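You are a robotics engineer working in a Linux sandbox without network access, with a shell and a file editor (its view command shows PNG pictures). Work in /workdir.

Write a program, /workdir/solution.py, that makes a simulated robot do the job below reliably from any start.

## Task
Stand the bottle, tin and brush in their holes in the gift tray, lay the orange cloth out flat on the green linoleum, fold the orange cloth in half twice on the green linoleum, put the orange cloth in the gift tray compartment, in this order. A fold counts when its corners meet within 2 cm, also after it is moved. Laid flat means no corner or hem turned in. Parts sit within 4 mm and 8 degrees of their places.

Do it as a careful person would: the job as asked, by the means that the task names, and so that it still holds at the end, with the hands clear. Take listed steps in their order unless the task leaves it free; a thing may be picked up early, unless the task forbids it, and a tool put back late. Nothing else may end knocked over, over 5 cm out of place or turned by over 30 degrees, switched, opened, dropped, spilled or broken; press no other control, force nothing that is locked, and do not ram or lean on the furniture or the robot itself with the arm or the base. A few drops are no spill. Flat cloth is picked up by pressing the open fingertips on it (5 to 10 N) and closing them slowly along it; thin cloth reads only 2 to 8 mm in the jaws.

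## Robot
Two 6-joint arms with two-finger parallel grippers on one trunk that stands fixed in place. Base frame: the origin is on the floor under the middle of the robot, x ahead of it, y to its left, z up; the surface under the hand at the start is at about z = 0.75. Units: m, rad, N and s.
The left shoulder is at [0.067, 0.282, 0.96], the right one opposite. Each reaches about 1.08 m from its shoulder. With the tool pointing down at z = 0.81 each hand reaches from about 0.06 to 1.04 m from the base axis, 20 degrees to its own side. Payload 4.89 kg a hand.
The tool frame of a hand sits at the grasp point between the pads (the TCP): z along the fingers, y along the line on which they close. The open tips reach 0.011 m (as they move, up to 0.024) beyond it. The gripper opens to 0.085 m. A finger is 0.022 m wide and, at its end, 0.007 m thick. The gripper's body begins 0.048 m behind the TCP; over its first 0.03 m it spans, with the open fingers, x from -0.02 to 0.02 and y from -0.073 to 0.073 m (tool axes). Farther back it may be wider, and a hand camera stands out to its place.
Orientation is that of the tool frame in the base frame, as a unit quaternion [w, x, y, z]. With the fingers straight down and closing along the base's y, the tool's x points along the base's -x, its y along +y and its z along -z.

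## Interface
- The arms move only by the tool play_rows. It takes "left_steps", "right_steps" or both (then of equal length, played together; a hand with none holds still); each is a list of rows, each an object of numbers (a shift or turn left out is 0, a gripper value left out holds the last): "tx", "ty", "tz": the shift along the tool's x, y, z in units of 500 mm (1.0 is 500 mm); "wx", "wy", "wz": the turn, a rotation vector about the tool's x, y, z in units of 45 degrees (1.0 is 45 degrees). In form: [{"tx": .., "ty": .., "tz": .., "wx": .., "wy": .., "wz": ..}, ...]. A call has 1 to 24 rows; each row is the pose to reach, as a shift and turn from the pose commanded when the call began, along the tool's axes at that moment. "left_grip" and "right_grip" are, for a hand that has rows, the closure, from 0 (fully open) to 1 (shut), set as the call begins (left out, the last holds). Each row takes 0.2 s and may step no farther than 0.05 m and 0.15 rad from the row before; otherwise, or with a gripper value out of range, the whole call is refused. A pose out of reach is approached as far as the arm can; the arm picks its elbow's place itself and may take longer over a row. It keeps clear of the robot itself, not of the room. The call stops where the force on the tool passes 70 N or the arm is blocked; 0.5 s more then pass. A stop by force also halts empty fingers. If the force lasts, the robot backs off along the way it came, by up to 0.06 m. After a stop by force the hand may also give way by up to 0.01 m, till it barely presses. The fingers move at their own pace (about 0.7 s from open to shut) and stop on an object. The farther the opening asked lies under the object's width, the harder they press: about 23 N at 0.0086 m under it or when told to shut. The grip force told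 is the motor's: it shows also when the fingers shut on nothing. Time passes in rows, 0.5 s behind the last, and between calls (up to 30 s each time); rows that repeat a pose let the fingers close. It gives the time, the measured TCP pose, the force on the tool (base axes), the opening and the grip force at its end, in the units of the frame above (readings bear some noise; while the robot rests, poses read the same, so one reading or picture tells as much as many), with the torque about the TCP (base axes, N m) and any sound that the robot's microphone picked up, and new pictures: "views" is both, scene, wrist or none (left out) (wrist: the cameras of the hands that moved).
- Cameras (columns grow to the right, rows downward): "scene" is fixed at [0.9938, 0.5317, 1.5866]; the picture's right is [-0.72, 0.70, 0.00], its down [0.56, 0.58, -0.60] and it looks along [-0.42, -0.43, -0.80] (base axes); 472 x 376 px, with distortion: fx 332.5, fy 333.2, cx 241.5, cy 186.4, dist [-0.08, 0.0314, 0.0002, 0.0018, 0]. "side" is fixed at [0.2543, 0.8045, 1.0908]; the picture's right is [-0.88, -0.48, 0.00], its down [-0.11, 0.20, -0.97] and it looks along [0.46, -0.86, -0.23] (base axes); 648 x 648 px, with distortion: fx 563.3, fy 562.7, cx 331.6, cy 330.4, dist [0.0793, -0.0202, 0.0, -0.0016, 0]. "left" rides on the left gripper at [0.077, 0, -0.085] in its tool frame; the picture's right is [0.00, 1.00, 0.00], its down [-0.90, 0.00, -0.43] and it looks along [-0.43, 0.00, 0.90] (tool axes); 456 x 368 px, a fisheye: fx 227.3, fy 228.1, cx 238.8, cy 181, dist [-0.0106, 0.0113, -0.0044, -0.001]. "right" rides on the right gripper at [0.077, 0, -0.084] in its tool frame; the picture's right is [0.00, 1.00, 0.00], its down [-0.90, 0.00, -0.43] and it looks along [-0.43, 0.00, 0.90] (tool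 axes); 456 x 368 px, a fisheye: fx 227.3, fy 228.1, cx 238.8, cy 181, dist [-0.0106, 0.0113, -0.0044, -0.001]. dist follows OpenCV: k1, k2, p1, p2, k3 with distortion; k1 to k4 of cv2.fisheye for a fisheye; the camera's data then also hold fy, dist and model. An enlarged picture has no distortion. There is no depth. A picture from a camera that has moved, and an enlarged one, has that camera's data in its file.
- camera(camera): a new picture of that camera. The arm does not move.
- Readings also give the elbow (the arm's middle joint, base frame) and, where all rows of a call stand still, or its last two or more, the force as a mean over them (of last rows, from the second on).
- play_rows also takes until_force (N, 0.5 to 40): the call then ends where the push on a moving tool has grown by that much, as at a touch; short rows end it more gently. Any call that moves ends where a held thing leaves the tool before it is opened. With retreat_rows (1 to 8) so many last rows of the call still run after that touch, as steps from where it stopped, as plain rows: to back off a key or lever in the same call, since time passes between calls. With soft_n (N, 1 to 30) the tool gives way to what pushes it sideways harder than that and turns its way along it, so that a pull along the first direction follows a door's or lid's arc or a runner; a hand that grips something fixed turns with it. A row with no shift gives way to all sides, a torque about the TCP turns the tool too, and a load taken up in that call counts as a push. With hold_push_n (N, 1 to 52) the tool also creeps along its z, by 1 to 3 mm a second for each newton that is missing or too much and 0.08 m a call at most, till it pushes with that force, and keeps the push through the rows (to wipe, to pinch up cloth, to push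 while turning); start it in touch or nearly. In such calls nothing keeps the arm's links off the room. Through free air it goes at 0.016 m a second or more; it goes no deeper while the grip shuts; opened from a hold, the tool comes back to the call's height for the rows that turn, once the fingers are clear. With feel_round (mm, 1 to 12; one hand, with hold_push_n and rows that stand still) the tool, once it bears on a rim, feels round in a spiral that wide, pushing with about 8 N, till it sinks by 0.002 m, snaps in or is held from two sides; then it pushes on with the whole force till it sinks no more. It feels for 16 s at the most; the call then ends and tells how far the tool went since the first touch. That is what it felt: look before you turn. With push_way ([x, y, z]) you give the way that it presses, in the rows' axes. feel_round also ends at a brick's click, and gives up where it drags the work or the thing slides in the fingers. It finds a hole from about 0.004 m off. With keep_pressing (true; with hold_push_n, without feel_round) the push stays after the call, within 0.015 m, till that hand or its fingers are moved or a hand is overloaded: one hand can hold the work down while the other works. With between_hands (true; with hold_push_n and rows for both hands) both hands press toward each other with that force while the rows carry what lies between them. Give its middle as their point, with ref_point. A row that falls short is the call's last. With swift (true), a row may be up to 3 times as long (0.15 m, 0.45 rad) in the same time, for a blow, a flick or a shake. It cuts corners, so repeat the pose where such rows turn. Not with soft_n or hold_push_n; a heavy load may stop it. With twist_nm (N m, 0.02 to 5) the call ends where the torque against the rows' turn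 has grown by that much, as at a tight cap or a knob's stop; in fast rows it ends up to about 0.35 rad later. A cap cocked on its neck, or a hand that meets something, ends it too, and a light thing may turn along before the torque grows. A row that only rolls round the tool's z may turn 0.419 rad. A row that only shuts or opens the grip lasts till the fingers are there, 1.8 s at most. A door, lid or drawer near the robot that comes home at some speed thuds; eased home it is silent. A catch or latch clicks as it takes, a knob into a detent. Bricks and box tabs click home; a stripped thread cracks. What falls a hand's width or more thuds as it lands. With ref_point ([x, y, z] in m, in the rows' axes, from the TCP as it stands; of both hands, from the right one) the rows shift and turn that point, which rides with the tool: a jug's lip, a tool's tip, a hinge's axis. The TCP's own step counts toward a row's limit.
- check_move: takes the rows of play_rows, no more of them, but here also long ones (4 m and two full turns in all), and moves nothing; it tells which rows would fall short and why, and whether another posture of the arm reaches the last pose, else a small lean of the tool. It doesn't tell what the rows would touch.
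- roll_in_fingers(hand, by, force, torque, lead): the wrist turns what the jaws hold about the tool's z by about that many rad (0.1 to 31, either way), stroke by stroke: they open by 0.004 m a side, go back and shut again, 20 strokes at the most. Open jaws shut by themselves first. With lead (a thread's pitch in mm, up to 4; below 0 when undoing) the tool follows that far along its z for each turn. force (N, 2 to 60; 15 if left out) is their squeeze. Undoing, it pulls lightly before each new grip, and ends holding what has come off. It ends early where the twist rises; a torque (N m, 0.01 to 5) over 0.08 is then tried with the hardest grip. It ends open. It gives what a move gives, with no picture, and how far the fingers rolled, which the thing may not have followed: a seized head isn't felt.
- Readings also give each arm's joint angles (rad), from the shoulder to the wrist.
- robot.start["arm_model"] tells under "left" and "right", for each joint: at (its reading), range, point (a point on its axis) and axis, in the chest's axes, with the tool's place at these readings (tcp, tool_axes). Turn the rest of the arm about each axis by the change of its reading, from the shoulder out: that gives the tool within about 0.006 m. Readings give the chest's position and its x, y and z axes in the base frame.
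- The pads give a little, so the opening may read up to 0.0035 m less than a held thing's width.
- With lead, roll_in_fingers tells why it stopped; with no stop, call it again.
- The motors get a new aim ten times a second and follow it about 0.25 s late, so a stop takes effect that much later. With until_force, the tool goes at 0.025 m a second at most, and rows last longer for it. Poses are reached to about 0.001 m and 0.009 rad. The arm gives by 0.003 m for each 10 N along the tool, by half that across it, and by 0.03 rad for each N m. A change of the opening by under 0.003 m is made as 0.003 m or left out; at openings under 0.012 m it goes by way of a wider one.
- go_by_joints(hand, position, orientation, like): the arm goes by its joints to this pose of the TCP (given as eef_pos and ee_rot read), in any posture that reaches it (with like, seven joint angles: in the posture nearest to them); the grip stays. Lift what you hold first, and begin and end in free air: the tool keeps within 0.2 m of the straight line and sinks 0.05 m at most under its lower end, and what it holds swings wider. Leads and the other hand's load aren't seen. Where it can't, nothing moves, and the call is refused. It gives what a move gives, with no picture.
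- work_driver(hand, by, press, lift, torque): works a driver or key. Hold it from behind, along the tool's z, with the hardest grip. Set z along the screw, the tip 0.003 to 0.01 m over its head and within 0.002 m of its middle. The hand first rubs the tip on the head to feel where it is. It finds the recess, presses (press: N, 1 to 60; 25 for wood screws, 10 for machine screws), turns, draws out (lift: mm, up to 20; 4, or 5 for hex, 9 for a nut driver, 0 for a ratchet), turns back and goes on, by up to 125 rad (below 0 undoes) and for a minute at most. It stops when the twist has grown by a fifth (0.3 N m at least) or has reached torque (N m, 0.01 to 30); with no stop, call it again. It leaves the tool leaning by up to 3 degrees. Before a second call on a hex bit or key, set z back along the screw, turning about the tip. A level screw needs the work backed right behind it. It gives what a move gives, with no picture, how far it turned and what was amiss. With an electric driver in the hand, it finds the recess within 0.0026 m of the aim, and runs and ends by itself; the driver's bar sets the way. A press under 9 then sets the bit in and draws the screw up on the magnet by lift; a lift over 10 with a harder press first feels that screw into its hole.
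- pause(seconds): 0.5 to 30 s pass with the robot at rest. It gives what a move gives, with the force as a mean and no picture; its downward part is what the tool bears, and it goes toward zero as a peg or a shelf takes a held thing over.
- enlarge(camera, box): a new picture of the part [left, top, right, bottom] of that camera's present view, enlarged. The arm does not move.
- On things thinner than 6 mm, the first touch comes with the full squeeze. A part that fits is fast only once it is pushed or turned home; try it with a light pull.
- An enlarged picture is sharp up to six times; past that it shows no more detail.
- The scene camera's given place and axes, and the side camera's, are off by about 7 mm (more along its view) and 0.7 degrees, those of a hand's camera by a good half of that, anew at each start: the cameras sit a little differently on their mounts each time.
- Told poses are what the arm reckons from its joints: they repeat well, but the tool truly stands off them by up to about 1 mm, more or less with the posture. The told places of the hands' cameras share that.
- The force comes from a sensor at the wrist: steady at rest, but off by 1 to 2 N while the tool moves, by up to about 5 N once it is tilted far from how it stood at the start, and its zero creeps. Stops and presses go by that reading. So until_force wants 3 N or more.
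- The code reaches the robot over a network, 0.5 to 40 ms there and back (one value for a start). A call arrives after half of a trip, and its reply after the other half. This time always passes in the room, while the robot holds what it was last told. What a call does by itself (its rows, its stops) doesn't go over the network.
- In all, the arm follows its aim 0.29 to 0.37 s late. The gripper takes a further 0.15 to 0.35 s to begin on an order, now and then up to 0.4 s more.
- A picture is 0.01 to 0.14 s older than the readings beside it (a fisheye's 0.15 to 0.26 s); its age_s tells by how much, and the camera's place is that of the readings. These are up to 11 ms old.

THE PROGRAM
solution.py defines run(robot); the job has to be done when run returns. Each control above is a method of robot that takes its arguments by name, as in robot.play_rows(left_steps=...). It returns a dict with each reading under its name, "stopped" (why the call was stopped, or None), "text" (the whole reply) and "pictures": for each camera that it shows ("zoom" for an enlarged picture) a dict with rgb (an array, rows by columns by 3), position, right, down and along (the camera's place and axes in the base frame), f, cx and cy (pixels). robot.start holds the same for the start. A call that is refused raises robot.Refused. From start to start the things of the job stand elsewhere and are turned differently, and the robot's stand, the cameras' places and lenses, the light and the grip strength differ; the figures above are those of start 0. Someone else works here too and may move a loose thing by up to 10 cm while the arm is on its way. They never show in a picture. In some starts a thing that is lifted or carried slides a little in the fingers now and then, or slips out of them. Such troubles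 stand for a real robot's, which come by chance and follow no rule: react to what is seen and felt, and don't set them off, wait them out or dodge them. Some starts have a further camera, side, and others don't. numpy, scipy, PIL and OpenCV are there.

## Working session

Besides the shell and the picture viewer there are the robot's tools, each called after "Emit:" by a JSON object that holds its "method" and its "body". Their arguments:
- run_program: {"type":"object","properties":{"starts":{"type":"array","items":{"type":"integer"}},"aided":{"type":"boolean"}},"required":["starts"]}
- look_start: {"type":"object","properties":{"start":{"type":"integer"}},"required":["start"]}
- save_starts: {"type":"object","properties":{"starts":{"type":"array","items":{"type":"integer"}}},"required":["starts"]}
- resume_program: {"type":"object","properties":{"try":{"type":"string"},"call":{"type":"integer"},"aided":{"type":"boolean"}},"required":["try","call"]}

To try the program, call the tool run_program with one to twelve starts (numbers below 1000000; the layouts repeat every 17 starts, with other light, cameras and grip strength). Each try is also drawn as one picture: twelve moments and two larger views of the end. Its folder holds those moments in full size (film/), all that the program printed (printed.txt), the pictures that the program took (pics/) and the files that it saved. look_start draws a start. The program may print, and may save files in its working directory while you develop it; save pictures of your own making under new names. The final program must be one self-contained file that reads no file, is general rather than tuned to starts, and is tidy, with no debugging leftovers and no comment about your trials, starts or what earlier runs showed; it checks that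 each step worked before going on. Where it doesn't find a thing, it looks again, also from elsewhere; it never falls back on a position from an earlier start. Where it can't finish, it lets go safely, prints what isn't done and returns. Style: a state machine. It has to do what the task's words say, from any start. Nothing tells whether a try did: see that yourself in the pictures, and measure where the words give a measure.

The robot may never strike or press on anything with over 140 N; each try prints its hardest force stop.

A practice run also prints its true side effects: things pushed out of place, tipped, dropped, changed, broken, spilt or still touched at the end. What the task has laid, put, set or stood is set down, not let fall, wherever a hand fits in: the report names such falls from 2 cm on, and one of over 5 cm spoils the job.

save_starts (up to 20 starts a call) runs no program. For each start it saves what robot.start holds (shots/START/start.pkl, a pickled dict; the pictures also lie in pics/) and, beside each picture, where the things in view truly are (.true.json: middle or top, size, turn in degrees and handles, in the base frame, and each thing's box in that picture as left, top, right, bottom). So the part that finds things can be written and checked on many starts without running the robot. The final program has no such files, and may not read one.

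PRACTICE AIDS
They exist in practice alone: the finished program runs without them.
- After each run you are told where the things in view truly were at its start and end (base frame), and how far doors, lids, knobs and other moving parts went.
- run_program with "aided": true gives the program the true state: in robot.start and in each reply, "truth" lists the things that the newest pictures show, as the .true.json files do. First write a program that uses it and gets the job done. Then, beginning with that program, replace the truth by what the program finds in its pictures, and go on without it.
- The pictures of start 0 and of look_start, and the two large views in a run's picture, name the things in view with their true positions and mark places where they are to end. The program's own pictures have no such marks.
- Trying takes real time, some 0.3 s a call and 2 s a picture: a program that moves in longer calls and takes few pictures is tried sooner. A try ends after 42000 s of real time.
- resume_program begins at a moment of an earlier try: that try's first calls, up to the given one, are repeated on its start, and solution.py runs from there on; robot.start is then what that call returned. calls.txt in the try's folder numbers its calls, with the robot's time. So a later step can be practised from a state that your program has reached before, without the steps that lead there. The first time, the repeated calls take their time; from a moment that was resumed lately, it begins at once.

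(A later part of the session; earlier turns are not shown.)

```bash
cd /workdir/dev; cat core.py
```

```text
import time
from collections import Counter, namedtuple
from enum import Enum
from functools import lru_cache

import cv2
import numpy as np
from scipy import ndimage
from scipy.optimize import least_squares
from scipy.spatial.transform import Rotation, Slerp

HANDS = ("left", "right")
SIDE = dict(left=1, right=-1)
UP = np.array([0.0, 0.0, 1.0])
AHEAD = np.array([1.0, 0.0])
DOWN = np.diag([-1.0, 1.0, -1.0])
FULL_OPENING = 0.0853
TABLE = 0.75


# ---------------------------------------------------------------- geometry

def unit(v):
    v = np.asarray(v, float)
    return v / (np.linalg.norm(v) + 1e-12)


def norm(v):
    return float(np.linalg.norm(v))


def heading(v):
    return float(np.arctan2(v[1], v[0]))


def way(angle):
    return np.array([np.cos(angle), np.sin(angle)])


def across(v):
    """The vector turned a quarter turn to the left."""
    return np.array([-v[1], v[0]])


def wrap(angle, period=2 * np.pi):
    return (angle + period / 2) % period - period / 2


def at(xy, z):
    return np.array([xy[0], xy[1], z], float)


def spin(rotvec):
    return Rotation.from_rotvec(rotvec).as_matrix()


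def tool(yaw=0.0, pitch=0.0):
    """Fingers down, turned by yaw and swung forward by pitch about the line on which they close."""
    return spin(UP * yaw) @ spin([0, -pitch, 0]) @ DOWN


def leaned(rot, toward, angle):
    """The orientation with the fingers swung by angle toward a level direction."""
    return spin(-angle * at(across(unit(toward)), 0)) @ rot


def facing(toward, dip, camera):
    """Fingers one over the other, pointing along a level way and dipped; the camera to the left (1) or right (-1)."""
    return leaned(tool(heading(toward) - camera * np.pi / 2), toward, np.pi / 2 - dip)


def yaw_of(rot):
    return wrap(heading(rot[:, 1]) - np.pi / 2)


def turn_between(start, end):
    """The turn from one orientation to another in tool axes, the way round that the wrist can go."""
    turn = Rotation.from_matrix(start.T @ end).as_rotvec()
    swing = yaw_of(end) - yaw_of(start)
    if abs(swing) > 2 and (start @ turn)[2] * swing < 0:
        turn = turn * (1 - 2 * np.pi / norm(turn))
    return turn


def between(one, other):
    """Poses all along the straight way from one to another."""
    shift, turn = other[0] - one[0], turn_between(one[1], other[1])
    count = int(max(norm(shift) / 0.025, norm(turn) / 0.25)) + 2
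    return [(one[0] + shift * t, one[1] @ spin(turn * t)) for t in np.linspace(0, 1, count)]


def tip_reach(opening):
    """How far the finger tips stand out beyond the TCP at this opening."""
    return float(np.interp(opening, [0, 0.02, 0.038, 0.06, 0.08, 0.0853],
                           [0.0245, 0.0245, 0.023, 0.0193, 0.013, 0.011]))


def by_tips(tips, rot):
    """The tool's pose with its shut finger tips at this point."""
    return tips - rot[:, 2] * tip_reach(0), rot


def gripper_boxes(opening):
    """One half of the gripper as boxes: spans along the tool's x, y and z."""
    w, tip = opening / 2, tip_reach(opening)
    return [((-0.011, 0.011), (w, w + 0.007), (tip - 0.04, tip)),
            ((-0.011, 0.011), (w, w + 0.015), (tip - 0.04, tip - 0.018)),
            ((-0.018, 0.018), (w, w + 0.030), (tip - 0.06, tip - 0.040)),
            ((-0.02, 0.02), (0, max(0.062, w + 0.031)), (-0.078, -0.048))]


def lattice(spans, spacing=0.01):
    axes = [np.linspace(low, high, int((high - low) / spacing) + 2) for low, high in spans]
    return np.stack(np.meshgrid(*axes), -1).reshape(-1, len(spans))


@lru_cache(maxsize=None)
def gripper_balls(opening):
    """The gripper and its camera as balls in the tool's axes: rows of x, y, z and radius."""
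    half = np.vstack([lattice(box) for box in gripper_boxes(opening)])
    skin = np.c_[np.vstack([half, half * [1, -1, 1]]), np.zeros(2 * len(half))]
    shaft = [(0, 0, -z, 0.045) for z in np.arange(0.1, 0.26, 0.03)]
    return np.vstack([skin, (0.077, 0, -0.095, 0.028), (0.045, 0, -0.1, 0.025), shaft])


def placed(balls, pos, rot):
    return np.c_[pos + balls[:, :3] @ rot.T, balls[:, 3]]


# ---------------------------------------------------------------- arms

class Arms:
    """Moves both arms in base coordinates and keeps the newest readings."""

    def __init__(self, robot):
        self.robot = robot
        self.last = robot.start
        self.moved = False
        self.links = {h: self._links(h) for h in HANDS}

    def _links(self, hand):
        model = self.robot.start["arm_model"][hand]
        point = np.array(model["point"]) + self.robot.start["chest position"]
        side = unit(model["axis"][1])
        flat = lambda v: norm(v - side * (v @ side))
        return dict(base=point[0], offset=float((point[6] - point[0]) @ side), roll=model["range"][6][1] - 0.02,
                    upper=flat(point[3] - point[0]), fore=flat(point[4] - point[3]),
                    wrist=flat(point[6] - point[4] - UP * (point[6][2] - point[4][2])),
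                    hand=float(point[4][2] - model["tcp"][2] - self.robot.start["chest position"][2]))

    def _wrist(self, hand, pos, rot):
        """Where the forearm ends, the way from there to the wrist, and the way from the wrist to the tool's axis."""
        link = self.links[hand]
        wrist = np.asarray(pos) - link["hand"] * rot[:, 2]
        out = (wrist - link["base"])[:2]
        side = at(across(way(heading(out) - np.arcsin(np.clip(link["offset"] / norm(out), -1, 1)))), 0)
        ahead = unit(np.cross(rot[:, 2], side)) * link["wrist"]
        return wrist - link["offset"] * side - ahead, link["offset"] * side, ahead

    def spare_reach(self, hand, pos, rot):
        """How much farther the arm could stretch at this pose, or its wrist roll (a radian counts as 0.1 m);
        below 0 the pose is out of reach."""
        link, (end, _, ahead) = self.links[hand], self._wrist(hand, pos, rot)
        rough = heading(end - link["base"]) - yaw_of(rot)
        roll = rough + wrap(heading((-ahead @ rot[:, 0], ahead @ rot[:, 1])) - rough)
        return min(link["upper"] + link["fore"] - norm(end - link["base"]), 0.1 * (link["roll"] - abs(roll)))

    def homeward(self, hand, xy):
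        return unit(self.links[hand]["base"][:2] - xy[:2])

    def body(self, hand, pos, rot, opening):
        """The gripper, its camera, the wrist and the forearm at a pose as balls: rows of x, y, z and radius."""
        link, (end, side, ahead) = self.links[hand], self._wrist(hand, pos, rot)
        span = link["base"] - end
        upper, fore = link["upper"], link["fore"]
        bend = np.arccos(min(1, (fore ** 2 + span @ span - upper ** 2) / (2 * fore * norm(span))))
        back = spin(unit(np.cross(span, UP)) * bend) @ unit(span)
        wrist = [end + side * t for t in np.arange(-0.2, 1.2, 0.15)] + [end + side + ahead / 2]
        wrist += [end + back * t for t in np.arange(0.04, 0.3, 0.04)]
        return np.vstack([placed(gripper_balls(round(opening, 3)), pos, rot), np.c_[wrist, np.full(len(wrist), 0.045)]])

    def pos(self, hand):
        return np.array(self.last[hand + "_eef_pos"], float)

    def rot(self, hand):
        w, x, y, z = self.last[hand + "_ee_rot"]
        return Rotation.from_quat([x, y, z, w]).as_matrix()

    def opening(self, hand):
        return float(self.last[hand + "_width"])

    def force(self, hand):
        return np.array(self.last[hand + "_force"], float)

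    def tips(self, hand):
        return self.pos(hand) + self.rot(hand)[:, 2] * tip_reach(self.opening(hand))

    def call(self, name, **args):
        reply = getattr(self.robot, name)(**args)
        if "left_eef_pos" in reply:
            self.last = reply
        self.moved = name == "play_rows"
        return reply

    def _rows(self, hand, poses):
        pos, rot = self.pos(hand), self.rot(hand)
        rows = []
        for p, r in poses:
            shift = rot.T @ (p - pos) / 0.5
            turn = Rotation.from_matrix(rot.T @ r).as_rotvec() / (np.pi / 4)
            rows.append(dict(zip(("tx", "ty", "tz", "wx", "wy", "wz"), map(float, np.r_[shift, turn]))))
        return rows

    @staticmethod
    def _grips(hands, opening):
        if opening is None:
            return {}
        if not isinstance(opening, dict):
            opening = dict.fromkeys(hands, opening)
        return {h + "_grip": float(np.clip(1 - w / FULL_OPENING, 0, 1)) for h, w in opening.items()}

    def go(self, *stops, step=0.047, rest=0, opening=None, **options):
        """Goes through the stops: dicts of hand -> (position, orientation or None), perhaps with their own step."""
        hands = [h for h in HANDS if any(h in stop for stop in stops)]
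        now = {h: (self.pos(h), self.rot(h)) for h in hands}
        path, swing = {h: [] for h in hands}, 0.3 if options.get("swift") else 0.14
        for stop in stops:
            legs, count = {}, 0
            for h in hands:
                p, r = stop.get(h, now[h])
                p, r = np.asarray(p, float), now[h][1] if r is None else r
                turn = turn_between(now[h][1], r)
                legs[h] = (now[h], p - now[h][0], turn)
                rows = max(norm(p - now[h][0]) / stop.get("step", step), norm(turn) / swing)
                count = max(count, int(np.ceil(rows - 0.01)))
                now[h] = (p, r)
            for h, ((p, r), shift, turn) in legs.items():
                path[h] += [(p + shift * k / count, r @ spin(turn * k / count)) for k in range(1, count + 1)]
        for h in hands:
            path[h] += [now[h]] * max(rest, not path[h])
        for first in range(0, len(path[hands[0]]), 24):
            rows = {h + "_steps": self._rows(h, path[h][first:first + 24]) for h in hands}
            reply = self.call("play_rows", **rows, **self._grips(hands, opening), **options)
            if reply.get("stopped"):
                break
            opening = None
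        return reply

    def grip(self, hands, opening, rows=1, **options):
        steps = {h + "_steps": [{}] * rows for h in hands}
        return self.call("play_rows", **steps, **self._grips(hands, opening), **options)


# ---------------------------------------------------------------- pictures

def project(pic, points):
    """The pixels at which points of the base frame appear in a picture."""
    d = np.asarray(points, float) - pic["position"]
    x, y, z = d @ pic["right"], d @ pic["down"], d @ pic["along"]
    k = pic.get("dist")
    if pic.get("model") == "fisheye":
        r = np.hypot(x, y) + 1e-12
        t = np.arctan2(r, z)
        t = t * np.polyval([k[3], k[2], k[1], k[0], 1], t * t)
        u, v = x / r * t, y / r * t
    else:
        z = np.maximum(z, 1e-3)
        u, v = x / z, y / z
        if k is not None:
            r2 = np.minimum(u * u + v * v, 4)
            gain = np.polyval([k[4], k[1], k[0], 1], r2)
            u, v = (u * gain + 2 * k[2] * u * v + k[3] * (r2 + 2 * u * u),
                    v * gain + k[2] * (r2 + 2 * v * v) + 2 * k[3] * u * v)
    return np.stack([pic["cx"] + pic["f"] * u, pic["cy"] + pic.get("fy", pic["f"]) * v], -1)


class Plan:
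    """A picture redrawn as seen from straight above on one level: rows follow x, columns y."""

    def __init__(self, pic, centre, half, z, cell=0.001):
        half = np.broadcast_to(half, 2)
        self.origin, self.cell, self.z = np.asarray(centre[:2], float) - half, cell, z
        self.eye = np.asarray(pic["position"])
        rows, cols = np.mgrid[:int(2 * half[0] / cell) + 1, :int(2 * half[1] / cell) + 1]
        self.xy = self.place(np.stack([cols, rows], -1))
        self.uv = project(pic, np.dstack([self.xy, np.full(rows.shape, z)])).astype(np.float32)
        self.rgb = self.redraw(pic["rgb"])
        self.seen = self.redraw(pic.get("free", np.ones(pic["rgb"].shape[:2])).astype(np.float32)) > 0.99

    def redraw(self, image):
        return cv2.remap(np.ascontiguousarray(image), self.uv[..., 0], self.uv[..., 1], cv2.INTER_LINEAR)

    def place(self, pixels):
        return self.origin + np.asarray(pixels, float)[..., ::-1] * self.cell

    def crossings(self, z):
        """Where the lines of sight to its places cross another level."""
        return self.eye[:2] + (self.xy - self.eye[:2]) * (self.eye[2] - z) / (self.eye[2] - self.z)

    def pixel(self, xy):
        return ((np.asarray(xy, float)[..., :2] - self.origin) / self.cell)[..., ::-1]

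    def sample(self, image, xy):
        pixels = self.pixel(xy)
        return ndimage.map_coordinates(image.astype(np.float32), [pixels[..., 1].ravel(), pixels[..., 0].ravel()],
                                       order=1).reshape(pixels.shape[:-1])


def tints(rgb, blur=0.8):
    """Redness, yellowness and brightness of each pixel."""
    smooth = cv2.GaussianBlur(rgb.astype(np.float32), (0, 0), blur) + 2
    r, g, b = np.moveaxis(np.log(smooth), -1, 0)
    return np.dstack([r - g, g - b, np.log(smooth.max(-1))])


def free_view(pic, pos, rot, opening):
    """The pixels of a hand's picture that its own gripper does not cover."""
    free = np.ones(pic["rgb"].shape[:2], np.uint8)
    for box in gripper_boxes(opening):
        grid = lattice(np.array(box) + [-0.002, 0.002])
        for side in (1, -1):
            pixels = np.clip(project(pic, pos + (grid * [1, side, 1]) @ rot.T), -2e4, 2e4)
            cv2.fillConvexPoly(free, cv2.convexHull(pixels.astype(np.int32)), 0)
    return (free > 0) & (cv2.blur(pic["rgb"].max(-1), (3, 3)) > 6)
```

```bash
cd /workdir/dev; cat calib.py things.py bench.py
```

```text
# ---------------------------------------------------------------- hand cameras

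AXES = ("right", "down", "along")


def remounted(pic, fix):
    """The picture with its camera shifted by fix[:3] and turned by fix[3:], both in the axes of its tool."""
    turn = pic["tool"] @ spin(fix[3:]) @ pic["tool"].T
    return dict(pic, position=pic["position"] + pic["tool"] @ fix[:3], **{a: turn @ pic[a] for a in AXES})


def crest(before, top, after):
    """Where a parabola through three values has its top, counted from the middle one."""
    return 0.5 * (before - after) / (before - 2 * top + after - 1e-9)


def table_matches(one, other, centre, half):
    """Pairs of places at which two pictures show the same mark on the table."""
    plans = [Plan(pic, centre, half, TABLE) for pic in (one, other)]
    greys = [cv2.cvtColor(plan.rgb, cv2.COLOR_RGB2GRAY).astype(np.float32) for plan in plans]
    greys = [cv2.GaussianBlur(g, (0, 0), 0.8) - cv2.GaussianBlur(g, (0, 0), 5) for g in greys]
    size, roam = 12, 20
    usable = (tints(plans[0].rgb)[..., 0] < 0.4) & (plans[0].rgb.max(-1) > 60) & plans[0].seen & plans[1].seen
    usable = ndimage.minimum_filter(usable, 2 * size + 5)
    usable[:size + roam] = usable[-size - roam:] = usable[:, :size + roam] = usable[:, -size - roam:] = False
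    marks = cv2.goodFeaturesToTrack(greys[0], 150, 0.005, 10, mask=usable.astype(np.uint8), blockSize=15)
    pairs = []
    for col, row in ([] if marks is None else marks[:, 0].astype(int)):
        patch, field = [g[row - r:row + r + 1, col - r:col + r + 1] for g, r in zip(greys, (size, size + roam))]
        score = cv2.matchTemplate(field, patch, cv2.TM_CCOEFF_NORMED)
        i, j = np.unravel_index(np.argmax(score), score.shape)
        if score[i, j] > 0.8 and 0 < min(i, j) and max(i, j) < 2 * roam:
            shift = np.array([j + crest(*score[i, j - 1:j + 2]), i + crest(*score[i - 1:i + 2, j])]) - roam
            pairs.append([at(plans[0].place(np.array([col, row]) + d), TABLE) for d in (0, shift)])
    return np.array(pairs).reshape(-1, 2, 3)


def mount_error(pics, centre, half):
    """How a hand's camera is off its told place, from pictures of one piece of table at several turns."""
    links = [(a, b, table_matches(a, b, centre, half)) for i, a in enumerate(pics) for b in pics[:i]]
    spread = np.array([0.003] * 3 + [0.006] * 3)

    def landed(pic, points, fix):
        eye = pic["position"] + pic["tool"] @ fix[:3]
        rays = (points - pic["position"]) @ pic["tool"] @ spin(fix[3:]).T @ pic["tool"].T
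        return (eye + rays * (TABLE - eye[2]) / rays[:, 2:])[:, :2]

    def gaps(fix):
        return np.vstack([landed(a, pairs[:, 0], fix) - landed(b, pairs[:, 1], fix) for a, b, pairs in links])

    best = np.zeros(6)
    if len(gaps(best)) < 30:
        return best, 0
    for scale in np.repeat([0.01, 0.004, 0.002, 0.001], 4):
        weight = 1 / (1 + np.sum(gaps(best) ** 2, 1, keepdims=True) / scale ** 2)
        best = least_squares(lambda fix: np.r_[(gaps(fix) * weight).ravel() / 0.001, fix / spread],
                             best, x_scale=spread, max_nfev=3).x
    return best, int(np.sum(np.linalg.norm(gaps(best), axis=1) < 0.001))


# ---------------------------------------------------------------- things

LINO = 0.19
CLOTH = 0.28
TRAY_TOP = TABLE + 0.03
TRAY_HALF = (0.1027, 0.1358)
COMPARTMENT = ((0.0, 0.0332), (0.0962, 0.096))
HOLES = {"bottle": ((-0.0695, -0.1004), 0.0179), "tin": ((-0.0077, -0.1), 0.0257),
         "brush": ((0.0648, -0.1), (0.0273, 0.013))}

# Redness, yellowness and brightness over those of the linoleum, and how far each may stray.
COLOURS = {
    "lino": ((0.0, 0.0, -0.05), (0.11, 0.09, 0.5)),
    "oak": ((0.47, 0.19, 0.33), (0.09, 0.09, 0.3)),
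    "black": ((0.33, -0.09, -0.6), (0.1, 0.085, 0.42)),
    "glass": ((0.80, 0.52, -0.55), (0.18, 0.28, 0.45)),
    "flank": ((0.80, 0.45, -0.2), (0.16, 0.3, 0.5)),
    "metal": ((0.29, -0.13, 0.15), (0.08, 0.07, 0.5)),
    "lid": ((0.42, 0.58, 0.42), (0.17, 0.28, 0.42)),
    "glare": ((0.26, 0.23, 0.36), (0.08, 0.22, 0.2)),
    "handle": ((0.675, 0.19, 0.33), (0.11, 0.14, 0.38)),
    "seat": ((0.42, 0.09, 0.44), (0.08, 0.07, 0.24)),
    "walnut": ((0.67, 0.2, 0.08), (0.12, 0.15, 0.5)),
    "scrap": ((1.1, -0.03, 0.0), (0.35, 0.14, 0.5)),
}


def outside(points, size, middle=(0, 0)):
    """How far points lie outside a circle (size: its radius) or a rectangle (size: half of its sides)."""
    d = np.asarray(points) - middle
    if np.isscalar(size):
        return np.linalg.norm(d, axis=-1) - size
    d = np.abs(d) - size
    return np.linalg.norm(np.maximum(d, 0), axis=-1) + np.minimum(d.max(-1), 0)


def rim(size, middle=(0, 0), spacing=0.002):
    """Points on such a circle or rectangle, and the ways that lead out of it there."""
    if np.isscalar(size):
        normals = way(np.linspace(0, 2 * np.pi, int(2 * np.pi * size / spacing), endpoint=False)).T
        return middle + size * normals, normals
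    points, normals = [], []
    for n in np.array([[1, 0], [0, 1], [-1, 0], [0, -1]]):
        length = abs(across(n) @ size)
        for t in np.linspace(-0.85, 0.85, int(1.7 * length / spacing)):
            points.append(middle + n * size + across(n) * length * t)
            normals.append(n)
    return np.array(points), np.array(normals, float)


class Pose:
    """Where a thing stands, how it is turned, the level of its foot and, if it has fallen over, how it lies."""

    def __init__(self, xy, yaw=0.0, base=TABLE, fall=None):
        self.xy, self.yaw, self.base, self.fall = np.array(xy[:2], float), float(yaw), base, fall
        self.fit = 0.0
        self.axes = np.array([way(yaw), across(way(yaw))])

    def world(self, points):
        return self.xy + np.asarray(points) @ self.axes

    def local(self, points):
        return (np.asarray(points)[..., :2] - self.xy) @ self.axes.T


# What a thing shows from above: (height, colour, size, middle, band of distances from its rim, weight).
LOOKS = {
    "lino": [(0, "lino", (LINO, LINO), (0, 0), (-0.03, 0), 1), (0, "lino", (LINO, LINO), (0, 0), (0, 0.02), -1)],
    "tray": [(0.03, "oak", TRAY_HALF, (0, 0), (-1, 0), 1), (0.03, "oak", TRAY_HALF, (0, 0), (0.003, 0.03), -0.7)],
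    "bottle": [(0.089, "black", 0.0105, (0, 0), (-1, -0.002), 0.65),
               (0.089, "black", 0.0105, (0, 0), (0.003, 0.008), -0.5),
               (0.06, "glass", 0.0175, (0, 0), (-0.006, 0), 0.6)],
    "tin": [(0.03, "lid", 0.02, (0, 0), (-1, -0.001), 1), (0.03, "lid", 0.02, (0, 0), (0.002, 0.012), -0.8)],
    "brush": [(0.038, "handle", (0.03, 0.014), (0, 0), (-1, -0.001), 1),
              (0.038, "handle", (0.03, 0.014), (0, 0), (0.003, 0.012), -0.9)],
    "lying bottle": [(0.026, "flank", (0.012, 0.015), (-0.027, 0), (-1, 0), 0.5),
                     (0.026, "flank", (0.012, 0.015), (-0.027, 0), (0.004, 0.01), -0.5),
                     (0.026, "flank", (0.005, 0.01), (0.021, 0), (-1, 0), 0.25),
                     (0.022, "black", (0.007, 0.009), (0.041, 0), (-1, 0), 0.35)],
    "lying tin": [(0.04, "lid", (0.005, 0.022), (0, 0), (-1, 0), 0.6),
                  (0.04, "lid", (0.006, 0.022), (0, 0), (0.002, 0.01), -0.6),
                  (0.04, "metal", (0.005, 0.02), (-0.012, 0), (-1, 0), 0.35),
                  (0.04, "metal", (0.002, 0.02), (0.009, 0), (-1, 0), 0.15),
                  (0.04, "metal", (0.002, 0.02), (0.016, 0), (-1, 0), -0.15)],
    "lying brush": [(0.028, "handle", (0.0085, 0.029), (0, 0), (-1, 0), 0.55),
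                    (0.028, "handle", (0.0095, 0.03), (0, 0), (0.002, 0.008), -0.6),
                    (0.026, "black", (0.0095, 0.0255), (-0.02, 0), (-1, 0), 0.55)],
    "upturned tin": [(0.03, "metal", 0.023, (0, 0), (-1, 0), 1), (0.03, "metal", 0.024, (0, 0), (0.003, 0.012), -0.8)],
    "upturned brush": [(0.04, "black", (0.011, 0.026), (0, 0), (-1, 0), 0.9),
                       (0.04, "black", (0.012, 0.027), (0, 0), (0.008, 0.016), -0.9),
                       (0.04, "handle", (0.012, 0.027), (0, 0), (0.004, 0.014), -0.6)],
    "scrap": [(0.025, "scrap", (0.0425, 0.0825), (0, 0), (-1, 0), 1),
              (0.025, "scrap", (0.0425, 0.0825), (0, 0), (0.003, 0.02), -0.7)],
    "chair": [(0.091, "seat", (0.078, 0.05), (0, -0.02), (-1, 0), 0.6),
              (0.091, "seat", (0.078, 0.07), (0, 0), (0.005, 0.02), -0.3),
              (0.222, "walnut", (0.078, 0.01), (0, 0.05), (-1, 0), 0.6),
              (0.222, "walnut", (0.078, 0.01), (0, 0.05), (0.015, 0.03), -0.3)],
}
FALLS = {"bottle": ["lying bottle"], "tin": ["lying tin", "upturned tin"], "brush": ["lying brush", "upturned brush"]}
TURNS = {"lino": [0], "bottle": [0], "tin": [0], "tray": range(0, 180, 4), "brush": range(0, 180, 10),
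         "scrap": range(0, 180, 10), "chair": range(0, 360, 10),
         "upturned tin": [0], "upturned brush": range(0, 180, 10),
         **dict.fromkeys(("lying bottle", "lying tin", "lying brush"), range(0, 360, 10))}


def likeness(pic, colour):
    middle, stray = COLOURS[colour]
    d = (tints(pic["rgb"], 0.6) - pic["lino"] - middle) / stray
    alike = (1 / (1 + np.sum(d ** 4, -1))).astype(np.float32)
    if colour in ("lid", "seat"):
        return np.maximum(alike, likeness(pic, "glare") * (pic["rgb"][..., 1] > 215))
    return alike


def locate(name, pics, centre, half, base=TABLE, cell=0.002):
    """The pose within half of centre at which the pictures best show this thing, and how well (up to about 1)."""
    reach = int(max(norm(size) + norm(middle) + band[1] for _, _, size, middle, band, _ in LOOKS[name]) / cell) + 1
    span = np.asarray(half) + reach * cell
    maps = {}
    for height, colour in {look[:2] for look in LOOKS[name]}:
        plans = [Plan(pic, centre, span, base + height, cell) for pic in pics]
        total = sum(plan.redraw(likeness(pic, colour)) * plan.seen for plan, pic in zip(plans, pics))
        maps[height, colour] = ((total + 0.025) / (sum(plan.seen for plan in plans) + 0.1)).astype(np.float32)
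    grid = np.moveaxis(np.mgrid[-reach:reach + 1, -reach:reach + 1], 0, -1) * cell
    best = (-1.0, None)
    for yaw in np.radians(TURNS[name]):
        points, score = Pose((0, 0), yaw).local(grid), 0
        for height, colour, size, middle, band, weight in LOOKS[name]:
            d = outside(points, size, middle)
            kernel = ((band[0] <= d) & (d <= band[1])).astype(np.float32)
            score = score + weight * cv2.matchTemplate(maps[height, colour], kernel / kernel.sum(), cv2.TM_CCORR)
        row, col = np.unravel_index(np.argmax(score), score.shape)
        if score[row, col] > best[0]:
            best = (float(score[row, col]), Pose(plans[0].place([col + reach, row + reach]), yaw, base))
    return best[1], best[0]


def tray_edges():
    rims = [rim(size, middle, 0.004) for middle, size in (*HOLES.values(), COMPARTMENT)]
    points, normals = rim(TRAY_HALF, spacing=0.004)
    return np.vstack([p for p, _ in rims] + [points]), np.vstack([-n for _, n in rims] + [normals])


# Edges on a thing's top: height, points, the ways in which the picture falls off there, and the tints that fall.
EDGES = {
    "lino": (0, *rim((LINO, LINO), spacing=0.006), (-1, 0, 0)),
    "tray": (0.03, *tray_edges(), (0, 0, 1)),
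    "bottle": (0.089, *rim(0.0105, spacing=0.001), (-1, -0.7, 0)),
    "tin": (0.03, *rim(0.02), (0, 1, 0)),
    "brush": (0.035, *rim((0.03, 0.014), spacing=0.0015), (1.5, 0.5, 0)),
}


def fit_edges(name, pic, pose, searches=(0.006, 0.003, 0.0015)):
    """Draws a pose onto the thing's edges in a picture; also gives the share of the edges in view that agree."""
    height, points, normals, mix = EDGES[name]
    image = tints(pic["rgb"], 0.7) @ np.array(mix, np.float32)
    free, eye = pic["free"].astype(np.float32), pic["position"]
    level, turns, rises = pose.base + height, len(TURNS[name]) > 1, name == "tray"
    walled = rises & (outside(points, TRAY_HALF) > -0.001)  # Seen from outside, a wall's foot may pass for its top.
    for search in np.repeat(searches, 2):
        steps = np.arange(-search - 0.001, search + 0.0011, 0.00025)
        out, edge = normals @ pose.axes, pose.world(points)
        xy = edge[:, None] + out[:, None] * steps[:, None]
        uv = project(pic, np.dstack([xy, np.full(xy.shape[:2], level)])).astype(np.float32)
        profile, seen = [cv2.remap(im, uv[..., 0], uv[..., 1], cv2.INTER_LINEAR) for im in (image, free)]
        fall = (profile[:, :-8] - profile[:, 8:] + profile[:, 2:-6] - profile[:, 6:-2]) / 1.5
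        seen = (seen.min(1) > 0.99) & ~(walled & (np.sum((eye[:2] - edge) * out, 1) > 0.01))
        gap, strong = steps[np.argmax(fall, 1) + 4], seen & (fall.max(1) > 0.05)
        if strong.sum() < 15:
            return pose, 0.0
        arm = edge - pose.xy
        slope = np.c_[out, turns * (arm[:, 0] * out[:, 1] - arm[:, 1] * out[:, 0]),
                      (rises and search < 0.01) * np.sum((edge - eye[:2]) * out, 1) / (eye[2] - level)]
        move = np.zeros(4)
        for scale in (search, search / 2, search / 4, search / 4):
            weight = strong / (1 + ((gap - slope @ move) / scale) ** 2)
            move = np.linalg.lstsq(np.vstack([slope * weight[:, None], np.diag([0.1, 0.1, 0.001, 0.3])]),
                                   np.r_[gap * weight, 0, 0, 0, 0.3 * (pose.base + height - level)], rcond=None)[0]
        pose, level = Pose(pose.xy + move[:2], pose.yaw + move[2], pose.base), level + move[3]
    agree, lengthwise = strong & (np.abs(gap - slope @ move) < 0.0012), np.abs(normals[:, 0]) > 0.7
    return pose, min(float(agree[kind].sum() / max(seen[kind].sum(), min(20, 0.5 * kind.sum())))
                     for kind in (lengthwise, ~lengthwise))


def look_alikes(tray):
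    """The poses of the tray that share this one's outline or its square compartment."""
    poses = [tray, Pose(tray.xy, tray.yaw + np.pi)]
    middles = [Pose(pose.world(COMPARTMENT[0]), pose.yaw + k * np.pi / 2) for pose in poses for k in (1, 2, -1)]
    return poses + [Pose(middle.world(np.negative(COMPARTMENT[0])), middle.yaw) for middle in middles]


def lino_tint(pic, centre, half):
    """The tints of the largest evenly green patch on the table."""
    plan = Plan(pic, centre, half, TABLE, 0.004)
    tint = plan.redraw(tints(pic["rgb"]))
    green = np.clip(0.1 - tint[..., 0], 0, 0.4) * (tint[..., 1] > -0.05) * plan.seen
    row, col = np.unravel_index(np.argmax(cv2.blur(green.astype(np.float32), (25, 25))), green.shape)
    patch = tint[max(row - 12, 0):row + 13, max(col - 12, 0):col + 13].reshape(-1, 3)
    return np.median(patch, 0)


# The room that a thing takes up: (size, middle, height).
SOLIDS = {
    "bottle": [(0.0175, (0, 0), 0.072), (0.011, (0, 0), 0.089)],
    "tin": [(0.025, (0, 0), 0.03)],
    "brush": [((0.03, 0.014), (0, 0), 0.04)],
    "lying bottle": [((0.036, 0.0175), (-0.004, 0), 0.035), ((0.0085, 0.011), (0.0405, 0), 0.029)],
    "lying tin": [((0.015, 0.025), (-0.003, 0), 0.05)],
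    "lying brush": [((0.02, 0.03), (-0.0115, 0), 0.028)],
    "upturned tin": [(0.025, (0, 0), 0.03)],
    "upturned brush": [((0.014, 0.03), (0, 0), 0.04)],
    "tray": [(TRAY_HALF, (0, 0), 0.03)],
    "stack": [((CLOTH / 4, CLOTH / 4), (0, 0), 0.015)],
    "scrap": [((0.0475, 0.0875), (0, 0), 0.03)],
    "chair": [((0.08, 0.072), (0, 0), 0.095), ((0.08, 0.014), (0, 0.05), 0.255)],
}


def clearance(balls, things):
    """The least gap between balls (x, y, z, radius) and things (name -> pose)."""
    least = 1.0
    for name, pose in things.items():
        for size, middle, height in SOLIDS[pose.fall or name]:
            beside, over = outside(pose.local(balls), size, middle), balls[:, 2] - pose.base - height
            gap = np.where((beside > 0) & (over > 0), np.hypot(beside, over), np.maximum(beside, over))
            least = min(least, float(np.min(gap - balls[:, 3])))
    return least


def skin(name, pose):
    """A thing's foot and top as balls."""
    return np.vstack([np.c_[pose.world(points), np.full(len(points), pose.base + z), np.zeros(len(points))]
                      for size, middle, height in SOLIDS[pose.fall or name] for z in (0, height)
                      for points in [rim(size, middle, 0.008)[0]]])


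def hidden(pic, skins):
    """The picture without the pixels that things with these skins cover above the tray."""
    free = pic["free"].astype(np.uint8)
    for balls in skins:
        pixels = project(pic, np.c_[balls[:, :2], np.maximum(balls[:, 2], TRAY_TOP)])
        cv2.fillConvexPoly(free, cv2.convexHull(np.clip(pixels, -2e4, 2e4).astype(np.int32)), 0)
    return dict(pic, free=free > 0)


class Eyes:
    """Takes pictures, with the hands' cameras put right and the colours measured against the linoleum."""

    def __init__(self, arms):
        self.arms, self.tint = arms, {}
        self.fix = {h: np.zeros(6) for h in HANDS}
        self.mount = {}
        for hand in HANDS:
            pic, rot = arms.robot.start["pictures"][hand], arms.rot(hand)
            self.mount[hand] = dict(pic, position=rot.T @ (pic["position"] - arms.pos(hand)),
                                    **{a: rot.T @ pic[a] for a in AXES})

    def dressed(self, pic, camera):
        pic = dict(pic, lino=self.tint.get(camera), free=np.ones(pic["rgb"].shape[:2], bool))
        if camera in HANDS:
            pic = remounted(dict(pic, tool=self.arms.rot(camera)), self.fix[camera])
            pic["free"] = free_view(pic, self.arms.pos(camera), pic["tool"], self.arms.opening(camera))
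        return pic

    def _take(self, name, **args):
        if self.arms.moved:
            time.sleep(0.3)
        return self.arms.call(name, **args)["pictures"]

    def wide(self, camera):
        return self.dressed(self._take("camera", camera=camera)[camera], camera)

    def close(self, hand, centre, half, z=TABLE):
        """An enlarged picture of a level patch."""
        half = np.broadcast_to(half, 2)
        patch = np.array([at(centre[:2] + half * (i, j), z) for i in (-1, 0, 1) for j in (-1, 0, 1)])
        pixels = project(self.mount[hand], (patch - self.arms.pos(hand)) @ self.arms.rot(hand))
        height, width = self.mount[hand]["rgb"].shape[:2]
        low = np.clip(pixels.min(0), (0.08 * width, 0), (0.7 * width, 0.6 * height))
        high = np.clip(pixels.max(0), low + 60, (0.94 * width, 0.82 * height))
        return self.dressed(self._take("enlarge", camera=hand, box=[int(v) for v in (*low, *high)])["zoom"], hand)


# ---------------------------------------------------------------- the work place

class Trouble(Exception):
    """A step did not work out."""


class NotSeen(Trouble):
    """A thing is not in the picture."""


class Bench:
    """What stands where, and how the hands get about without touching it."""

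    def __init__(self, robot):
        self.arms = Arms(robot)
        self.eyes = Eyes(self.arms)
        self.lino = self.edge = None
        self.things = {}

    def on_lino(self, x, y):
        return self.lino + (x, y)

    def others(self, *names):
        return {name: pose for name, pose in self.things.items() if name not in names}

    def room(self, hand, pos, rot, opening, things):
        """How well a pose keeps clear of things and within reach, in metres up to 0.02."""
        spare = self.arms.spare_reach(hand, pos, rot)
        return min(0.02, 2 * spare, clearance(self.arms.body(hand, pos, rot, opening), things))

    def overhead(self, hand, xy, height, yaw=0.0, opening=FULL_OPENING):
        """A pose with the hand's camera at this height, as nearly over xy as reach and room allow."""
        home = self.arms.homeward(hand, xy)
        options = [(0.1 * short + 0.1 * rise + 0.003 * abs(turn), short, rise, turn)
                   for short in np.arange(0, 0.5, 0.02) for rise in (0, 0.06, 0.15)
                   for turn in (0, 0.5, -0.5, 1, -1) if abs(yaw + turn) < 2]
        for _, short, rise, turn in sorted(options):
            rot = tool(yaw + turn)
            pos = at(xy + home * short, height + rise) - rot @ self.eyes.mount[hand]["position"]
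            if self.arms.spare_reach(hand, pos, rot) > 0.01 and self.room(hand, pos, rot, opening, self.things) > 0.015:
                return pos, rot
        raise Trouble("there is no room to look from")

    def route(self, hand, pos, rot, opening=None, load=None, ignore=()):
        """Stops that take a hand to a pose as low as keeps clear of things; a load (balls in the tool's axes)
        goes round tall things rather than over them."""
        start, turned = self.arms.pos(hand), self.arms.rot(hand)
        things, opening = self.others(*ignore), max(self.arms.opening(hand), opening or 0)

        def gap(p, r):
            least = clearance(self.arms.body(hand, p, r, opening), things)
            return least if load is None else min(least, clearance(placed(load, p, r), things) + 0.008)

        def spare(poses):
            return min(self.arms.spare_reach(hand, *pose) for pose in poses)

        low, high = sorted((start[2], pos[2]))
        levels = [low] * (load is None) + [high + rise for rise in (0, 0.015, 0.03, 0.05, 0.08, 0.12, 0.18, 0.26)]
        detours = [(0.5, 0, 0.5)]
        if load is not None:
            detours = [(share, side, part) for side in (0, 0.04, -0.04, 0.08, -0.08, 0.13, -0.13)
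                       for share in (0.5, 0.15, 0.85) for part in (0.5, 0, 1)]
        aside, turn = at(across(unit((pos - start)[:2])), 0), turn_between(turned, rot)
        for level in levels:
            first, last = (at(start, max(start[2], level)), turned), (at(pos, max(pos[2], level)), rot)
            ends = [(p, max(gap(p, r), 0.002) - 0.002) for p, r in (first, last)]
            for share, side, part in detours:
                via = (first[0] + (last[0] - first[0]) * share + aside * side, turned @ spin(turn * part))
                for _ in range(8):
                    poses = between(first, via) + between(via, last)
                    if spare(poses) > min(0.006, spare([first, last]) - 0.002):
                        break
                    via = (via[0] + at(self.arms.homeward(hand, via[0]), 0) * 0.02, via[1])
                if all(gap(p, r) >= min(0.018, *(least + 0.2 * norm(p - end) for end, least in ends))
                       for p, r in poses):
                    return [{hand: leg} for leg in (first, via, last, (pos, rot))]
        raise Trouble(f"there is no free way for the {hand} hand")

    def travel(self, opening=None, **goals):
        """Takes empty hands to their poses, at the same time."""
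        if not goals:
            return
        routes = [self.route(hand, *goal, opening) for hand, goal in goals.items()]
        stops = [{h: leg for stop in legs for h, leg in stop.items()} for legs in zip(*routes)]
        self.move(*stops, step=0.08, opening=opening, swift=True)

    def move(self, *stops, **options):
        """A move that nothing is meant to stop."""
        reply = self.arms.go(*stops, **options)
        if reply.get("stopped"):
            raise Trouble("a move was stopped: " + str(reply["stopped"]))
        for hand in set(HANDS) & set(stops[-1]):
            if norm(self.arms.pos(hand) - stops[-1][hand][0]) > 0.012:
                raise Trouble(f"the {hand} hand fell short of its place")

    def lift_off(self, hands, height):
        """Raises hands that may still brush against something."""
        goals = {h: (self.arms.pos(h) + UP * height, None) for h in hands}
        for _ in range(3):
            if not self.arms.go(goals).get("stopped"):
                break

    def parked(self, hand):
        return at(self.on_lino(-0.2, 0.42 if hand == "left" else -0.3), 1.05), tool()

    def find_lino(self):
        pics = []
        for camera in ("scene", *HANDS):
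            pic = self.eyes.wide(camera)
            pic["lino"] = self.eyes.tint[camera] = lino_tint(pic, (0.75, 0.0), (0.25, 0.45))
            pics += [pic] * bool(pic["lino"][0] < -0.08)
        pose, score = locate("lino", pics, (0.75, 0.0), (0.25, 0.4), cell=0.005) if pics else (None, 0)
        if score < 0.2:
            raise Trouble("the linoleum is not to be seen")
        self.lino = pose.xy

    def survey(self):
        """Looks the table over at three turns of the hands, puts their cameras right and notes what stands where."""
        centres = dict(left=self.on_lino(-0.02, 0.24), right=self.on_lino(-0.04, -0.34))
        wide, close = {h: [] for h in HANDS}, {h: [] for h in HANDS}
        self.eyes.fix = {h: np.zeros(6) for h in HANDS}
        first = -1 if yaw_of(self.arms.rot("right")) < 0 else 1
        for yaw, aside, z in ((1.3 * first, 0.06, 1.09), (0, -0.08, 1.14), (-1.3 * first, 0.0, 1.07)):
            self.travel(FULL_OPENING, left=(at(centres["left"] + (0, aside / 2), z - 0.07), tool(yaw)),
                        right=(at(centres["right"] + (0, aside), z), tool(yaw)))
            for hand in HANDS:
                wide[hand].append(self.eyes.wide(hand))
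                close[hand].append(self.eyes.close(hand, centres[hand], 0.18))
        for hand in HANDS:
            self.eyes.fix[hand], marks = mount_error(close[hand], centres[hand], 0.2)
            if marks < 25:
                raise Trouble(f"the {hand} camera shows too few marks on the table")
            self.eyes.tint[hand] = np.median([lino_tint(pic, self.lino, 0.17) for pic in wide[hand]], 0)
            wide[hand] = [dict(remounted(pic, self.eyes.fix[hand]), lino=self.eyes.tint[hand]) for pic in wide[hand]]
        fits = [fit_edges("lino", pic, Pose(self.lino), (0.04, 0.015, 0.004))[0] for pic in wide["left"]]
        self.lino = np.median([pose.xy for pose in fits], 0)
        for name, pics in (("chair", wide["right"]), ("scrap", wide["right"])):
            pose, score = locate(name, pics, self.on_lino(0.05, -0.55), (0.3, 0.3), cell=0.005)
            if score > 0.3:
                self.things[name] = pose
        for name in ("tray", *HOLES):
            self.spot(name, wide["right"], self.on_lino(0.05, -0.3), (0.27, 0.4))

    def spot(self, name, pics, centre, half, base=TABLE, least=0.4):
        """Notes a thing's pose, standing or fallen, if the pictures show it."""
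        if name == "tray":
            pose, _ = locate(name, pics, centre, half, cell=0.005)
            fits = [fit_edges(name, pic, guess, (0.015, 0.007, 0.003)) for pic in pics for guess in look_alikes(pose)]
            turned = lambda pose: name in self.things and abs(wrap(pose.yaw - self.things[name].yaw)) > np.pi / 4
            pose, score = max(((pose, score - 0.2 * turned(pose)) for pose, score in fits), key=lambda fit: fit[1])
        else:
            off_table = max(0, self.lino[0] - LINO - 0.02 - centre[0] + np.ravel(half)[0]) * AHEAD / 2
            cell = 0.001 if np.max(half) < 0.05 else 0.002
            field = (centre + off_table, np.maximum(half - off_table, 0.01), base, cell)
            pose, score = locate(name, pics, *field)
            for fall in FALLS[name] * (score < 0.7):
                fallen, fit = locate(fall, pics, *field)
                if fit > max(score + 0.05, 0.5):
                    pose, score = Pose(fallen.xy, fallen.yaw, base, fall), fit - 0.05
        if score > least:
            self.things[name] = pose
        return score > least

    def seek(self, name, views=1):
        """Looks for a thing from one place after another, beginning where it was last seen; from so many at least."""
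        places = [self.on_lino(x, y) for x, y in ((-0.08, -0.3), (0.1, -0.2), (-0.08, -0.1), (0.08, -0.45),
                                                  (-0.1, -0.5), (0, 0.1))]
        if name in self.things:
            places.insert(0, self.things[name].xy - (0.04, 0))
        pics = []
        for xy in places:
            self.travel(FULL_OPENING, right=self.overhead("right", xy, 1.14), left=self.parked("left"))
            pics.append(self.eyes.wide("right"))
            middle = np.mean(places[:len(pics)][-views:], 0)
            if len(pics) >= views and self.spot(name, pics[-views:], middle, 0.25):
                return
        raise Trouble(f"the {name} is not to be seen")

    def find_edge(self):
        """Measures where the table ends in front of the linoleum."""
        centre, half = self.on_lino(-LINO - 0.04, 0.04), (0.06, 0.12)
        self.travel(FULL_OPENING, left=self.overhead("left", centre + (0.04, 0), 1.05), right=self.parked("right"))
        pic = self.eyes.close("left", centre, half)
        plan = Plan(pic, centre, half, TABLE, 0.0005)
        image = plan.redraw(tints(pic["rgb"], 0.7)) @ np.array([2, 2, 1], np.float32)
        rise, x = np.abs(np.median(image[6:] - image[:-6], 1)), plan.xy[3:-3, 0, 0]
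        rise[x > self.lino[0] - LINO - 0.007] = 0
        if rise.max() < 0.08:
            raise Trouble("the table's edge is not to be seen")
        self.edge = float(x[(rise > 0.6 * rise.max()) & (rise == ndimage.maximum_filter1d(rise, 13))].max())
```

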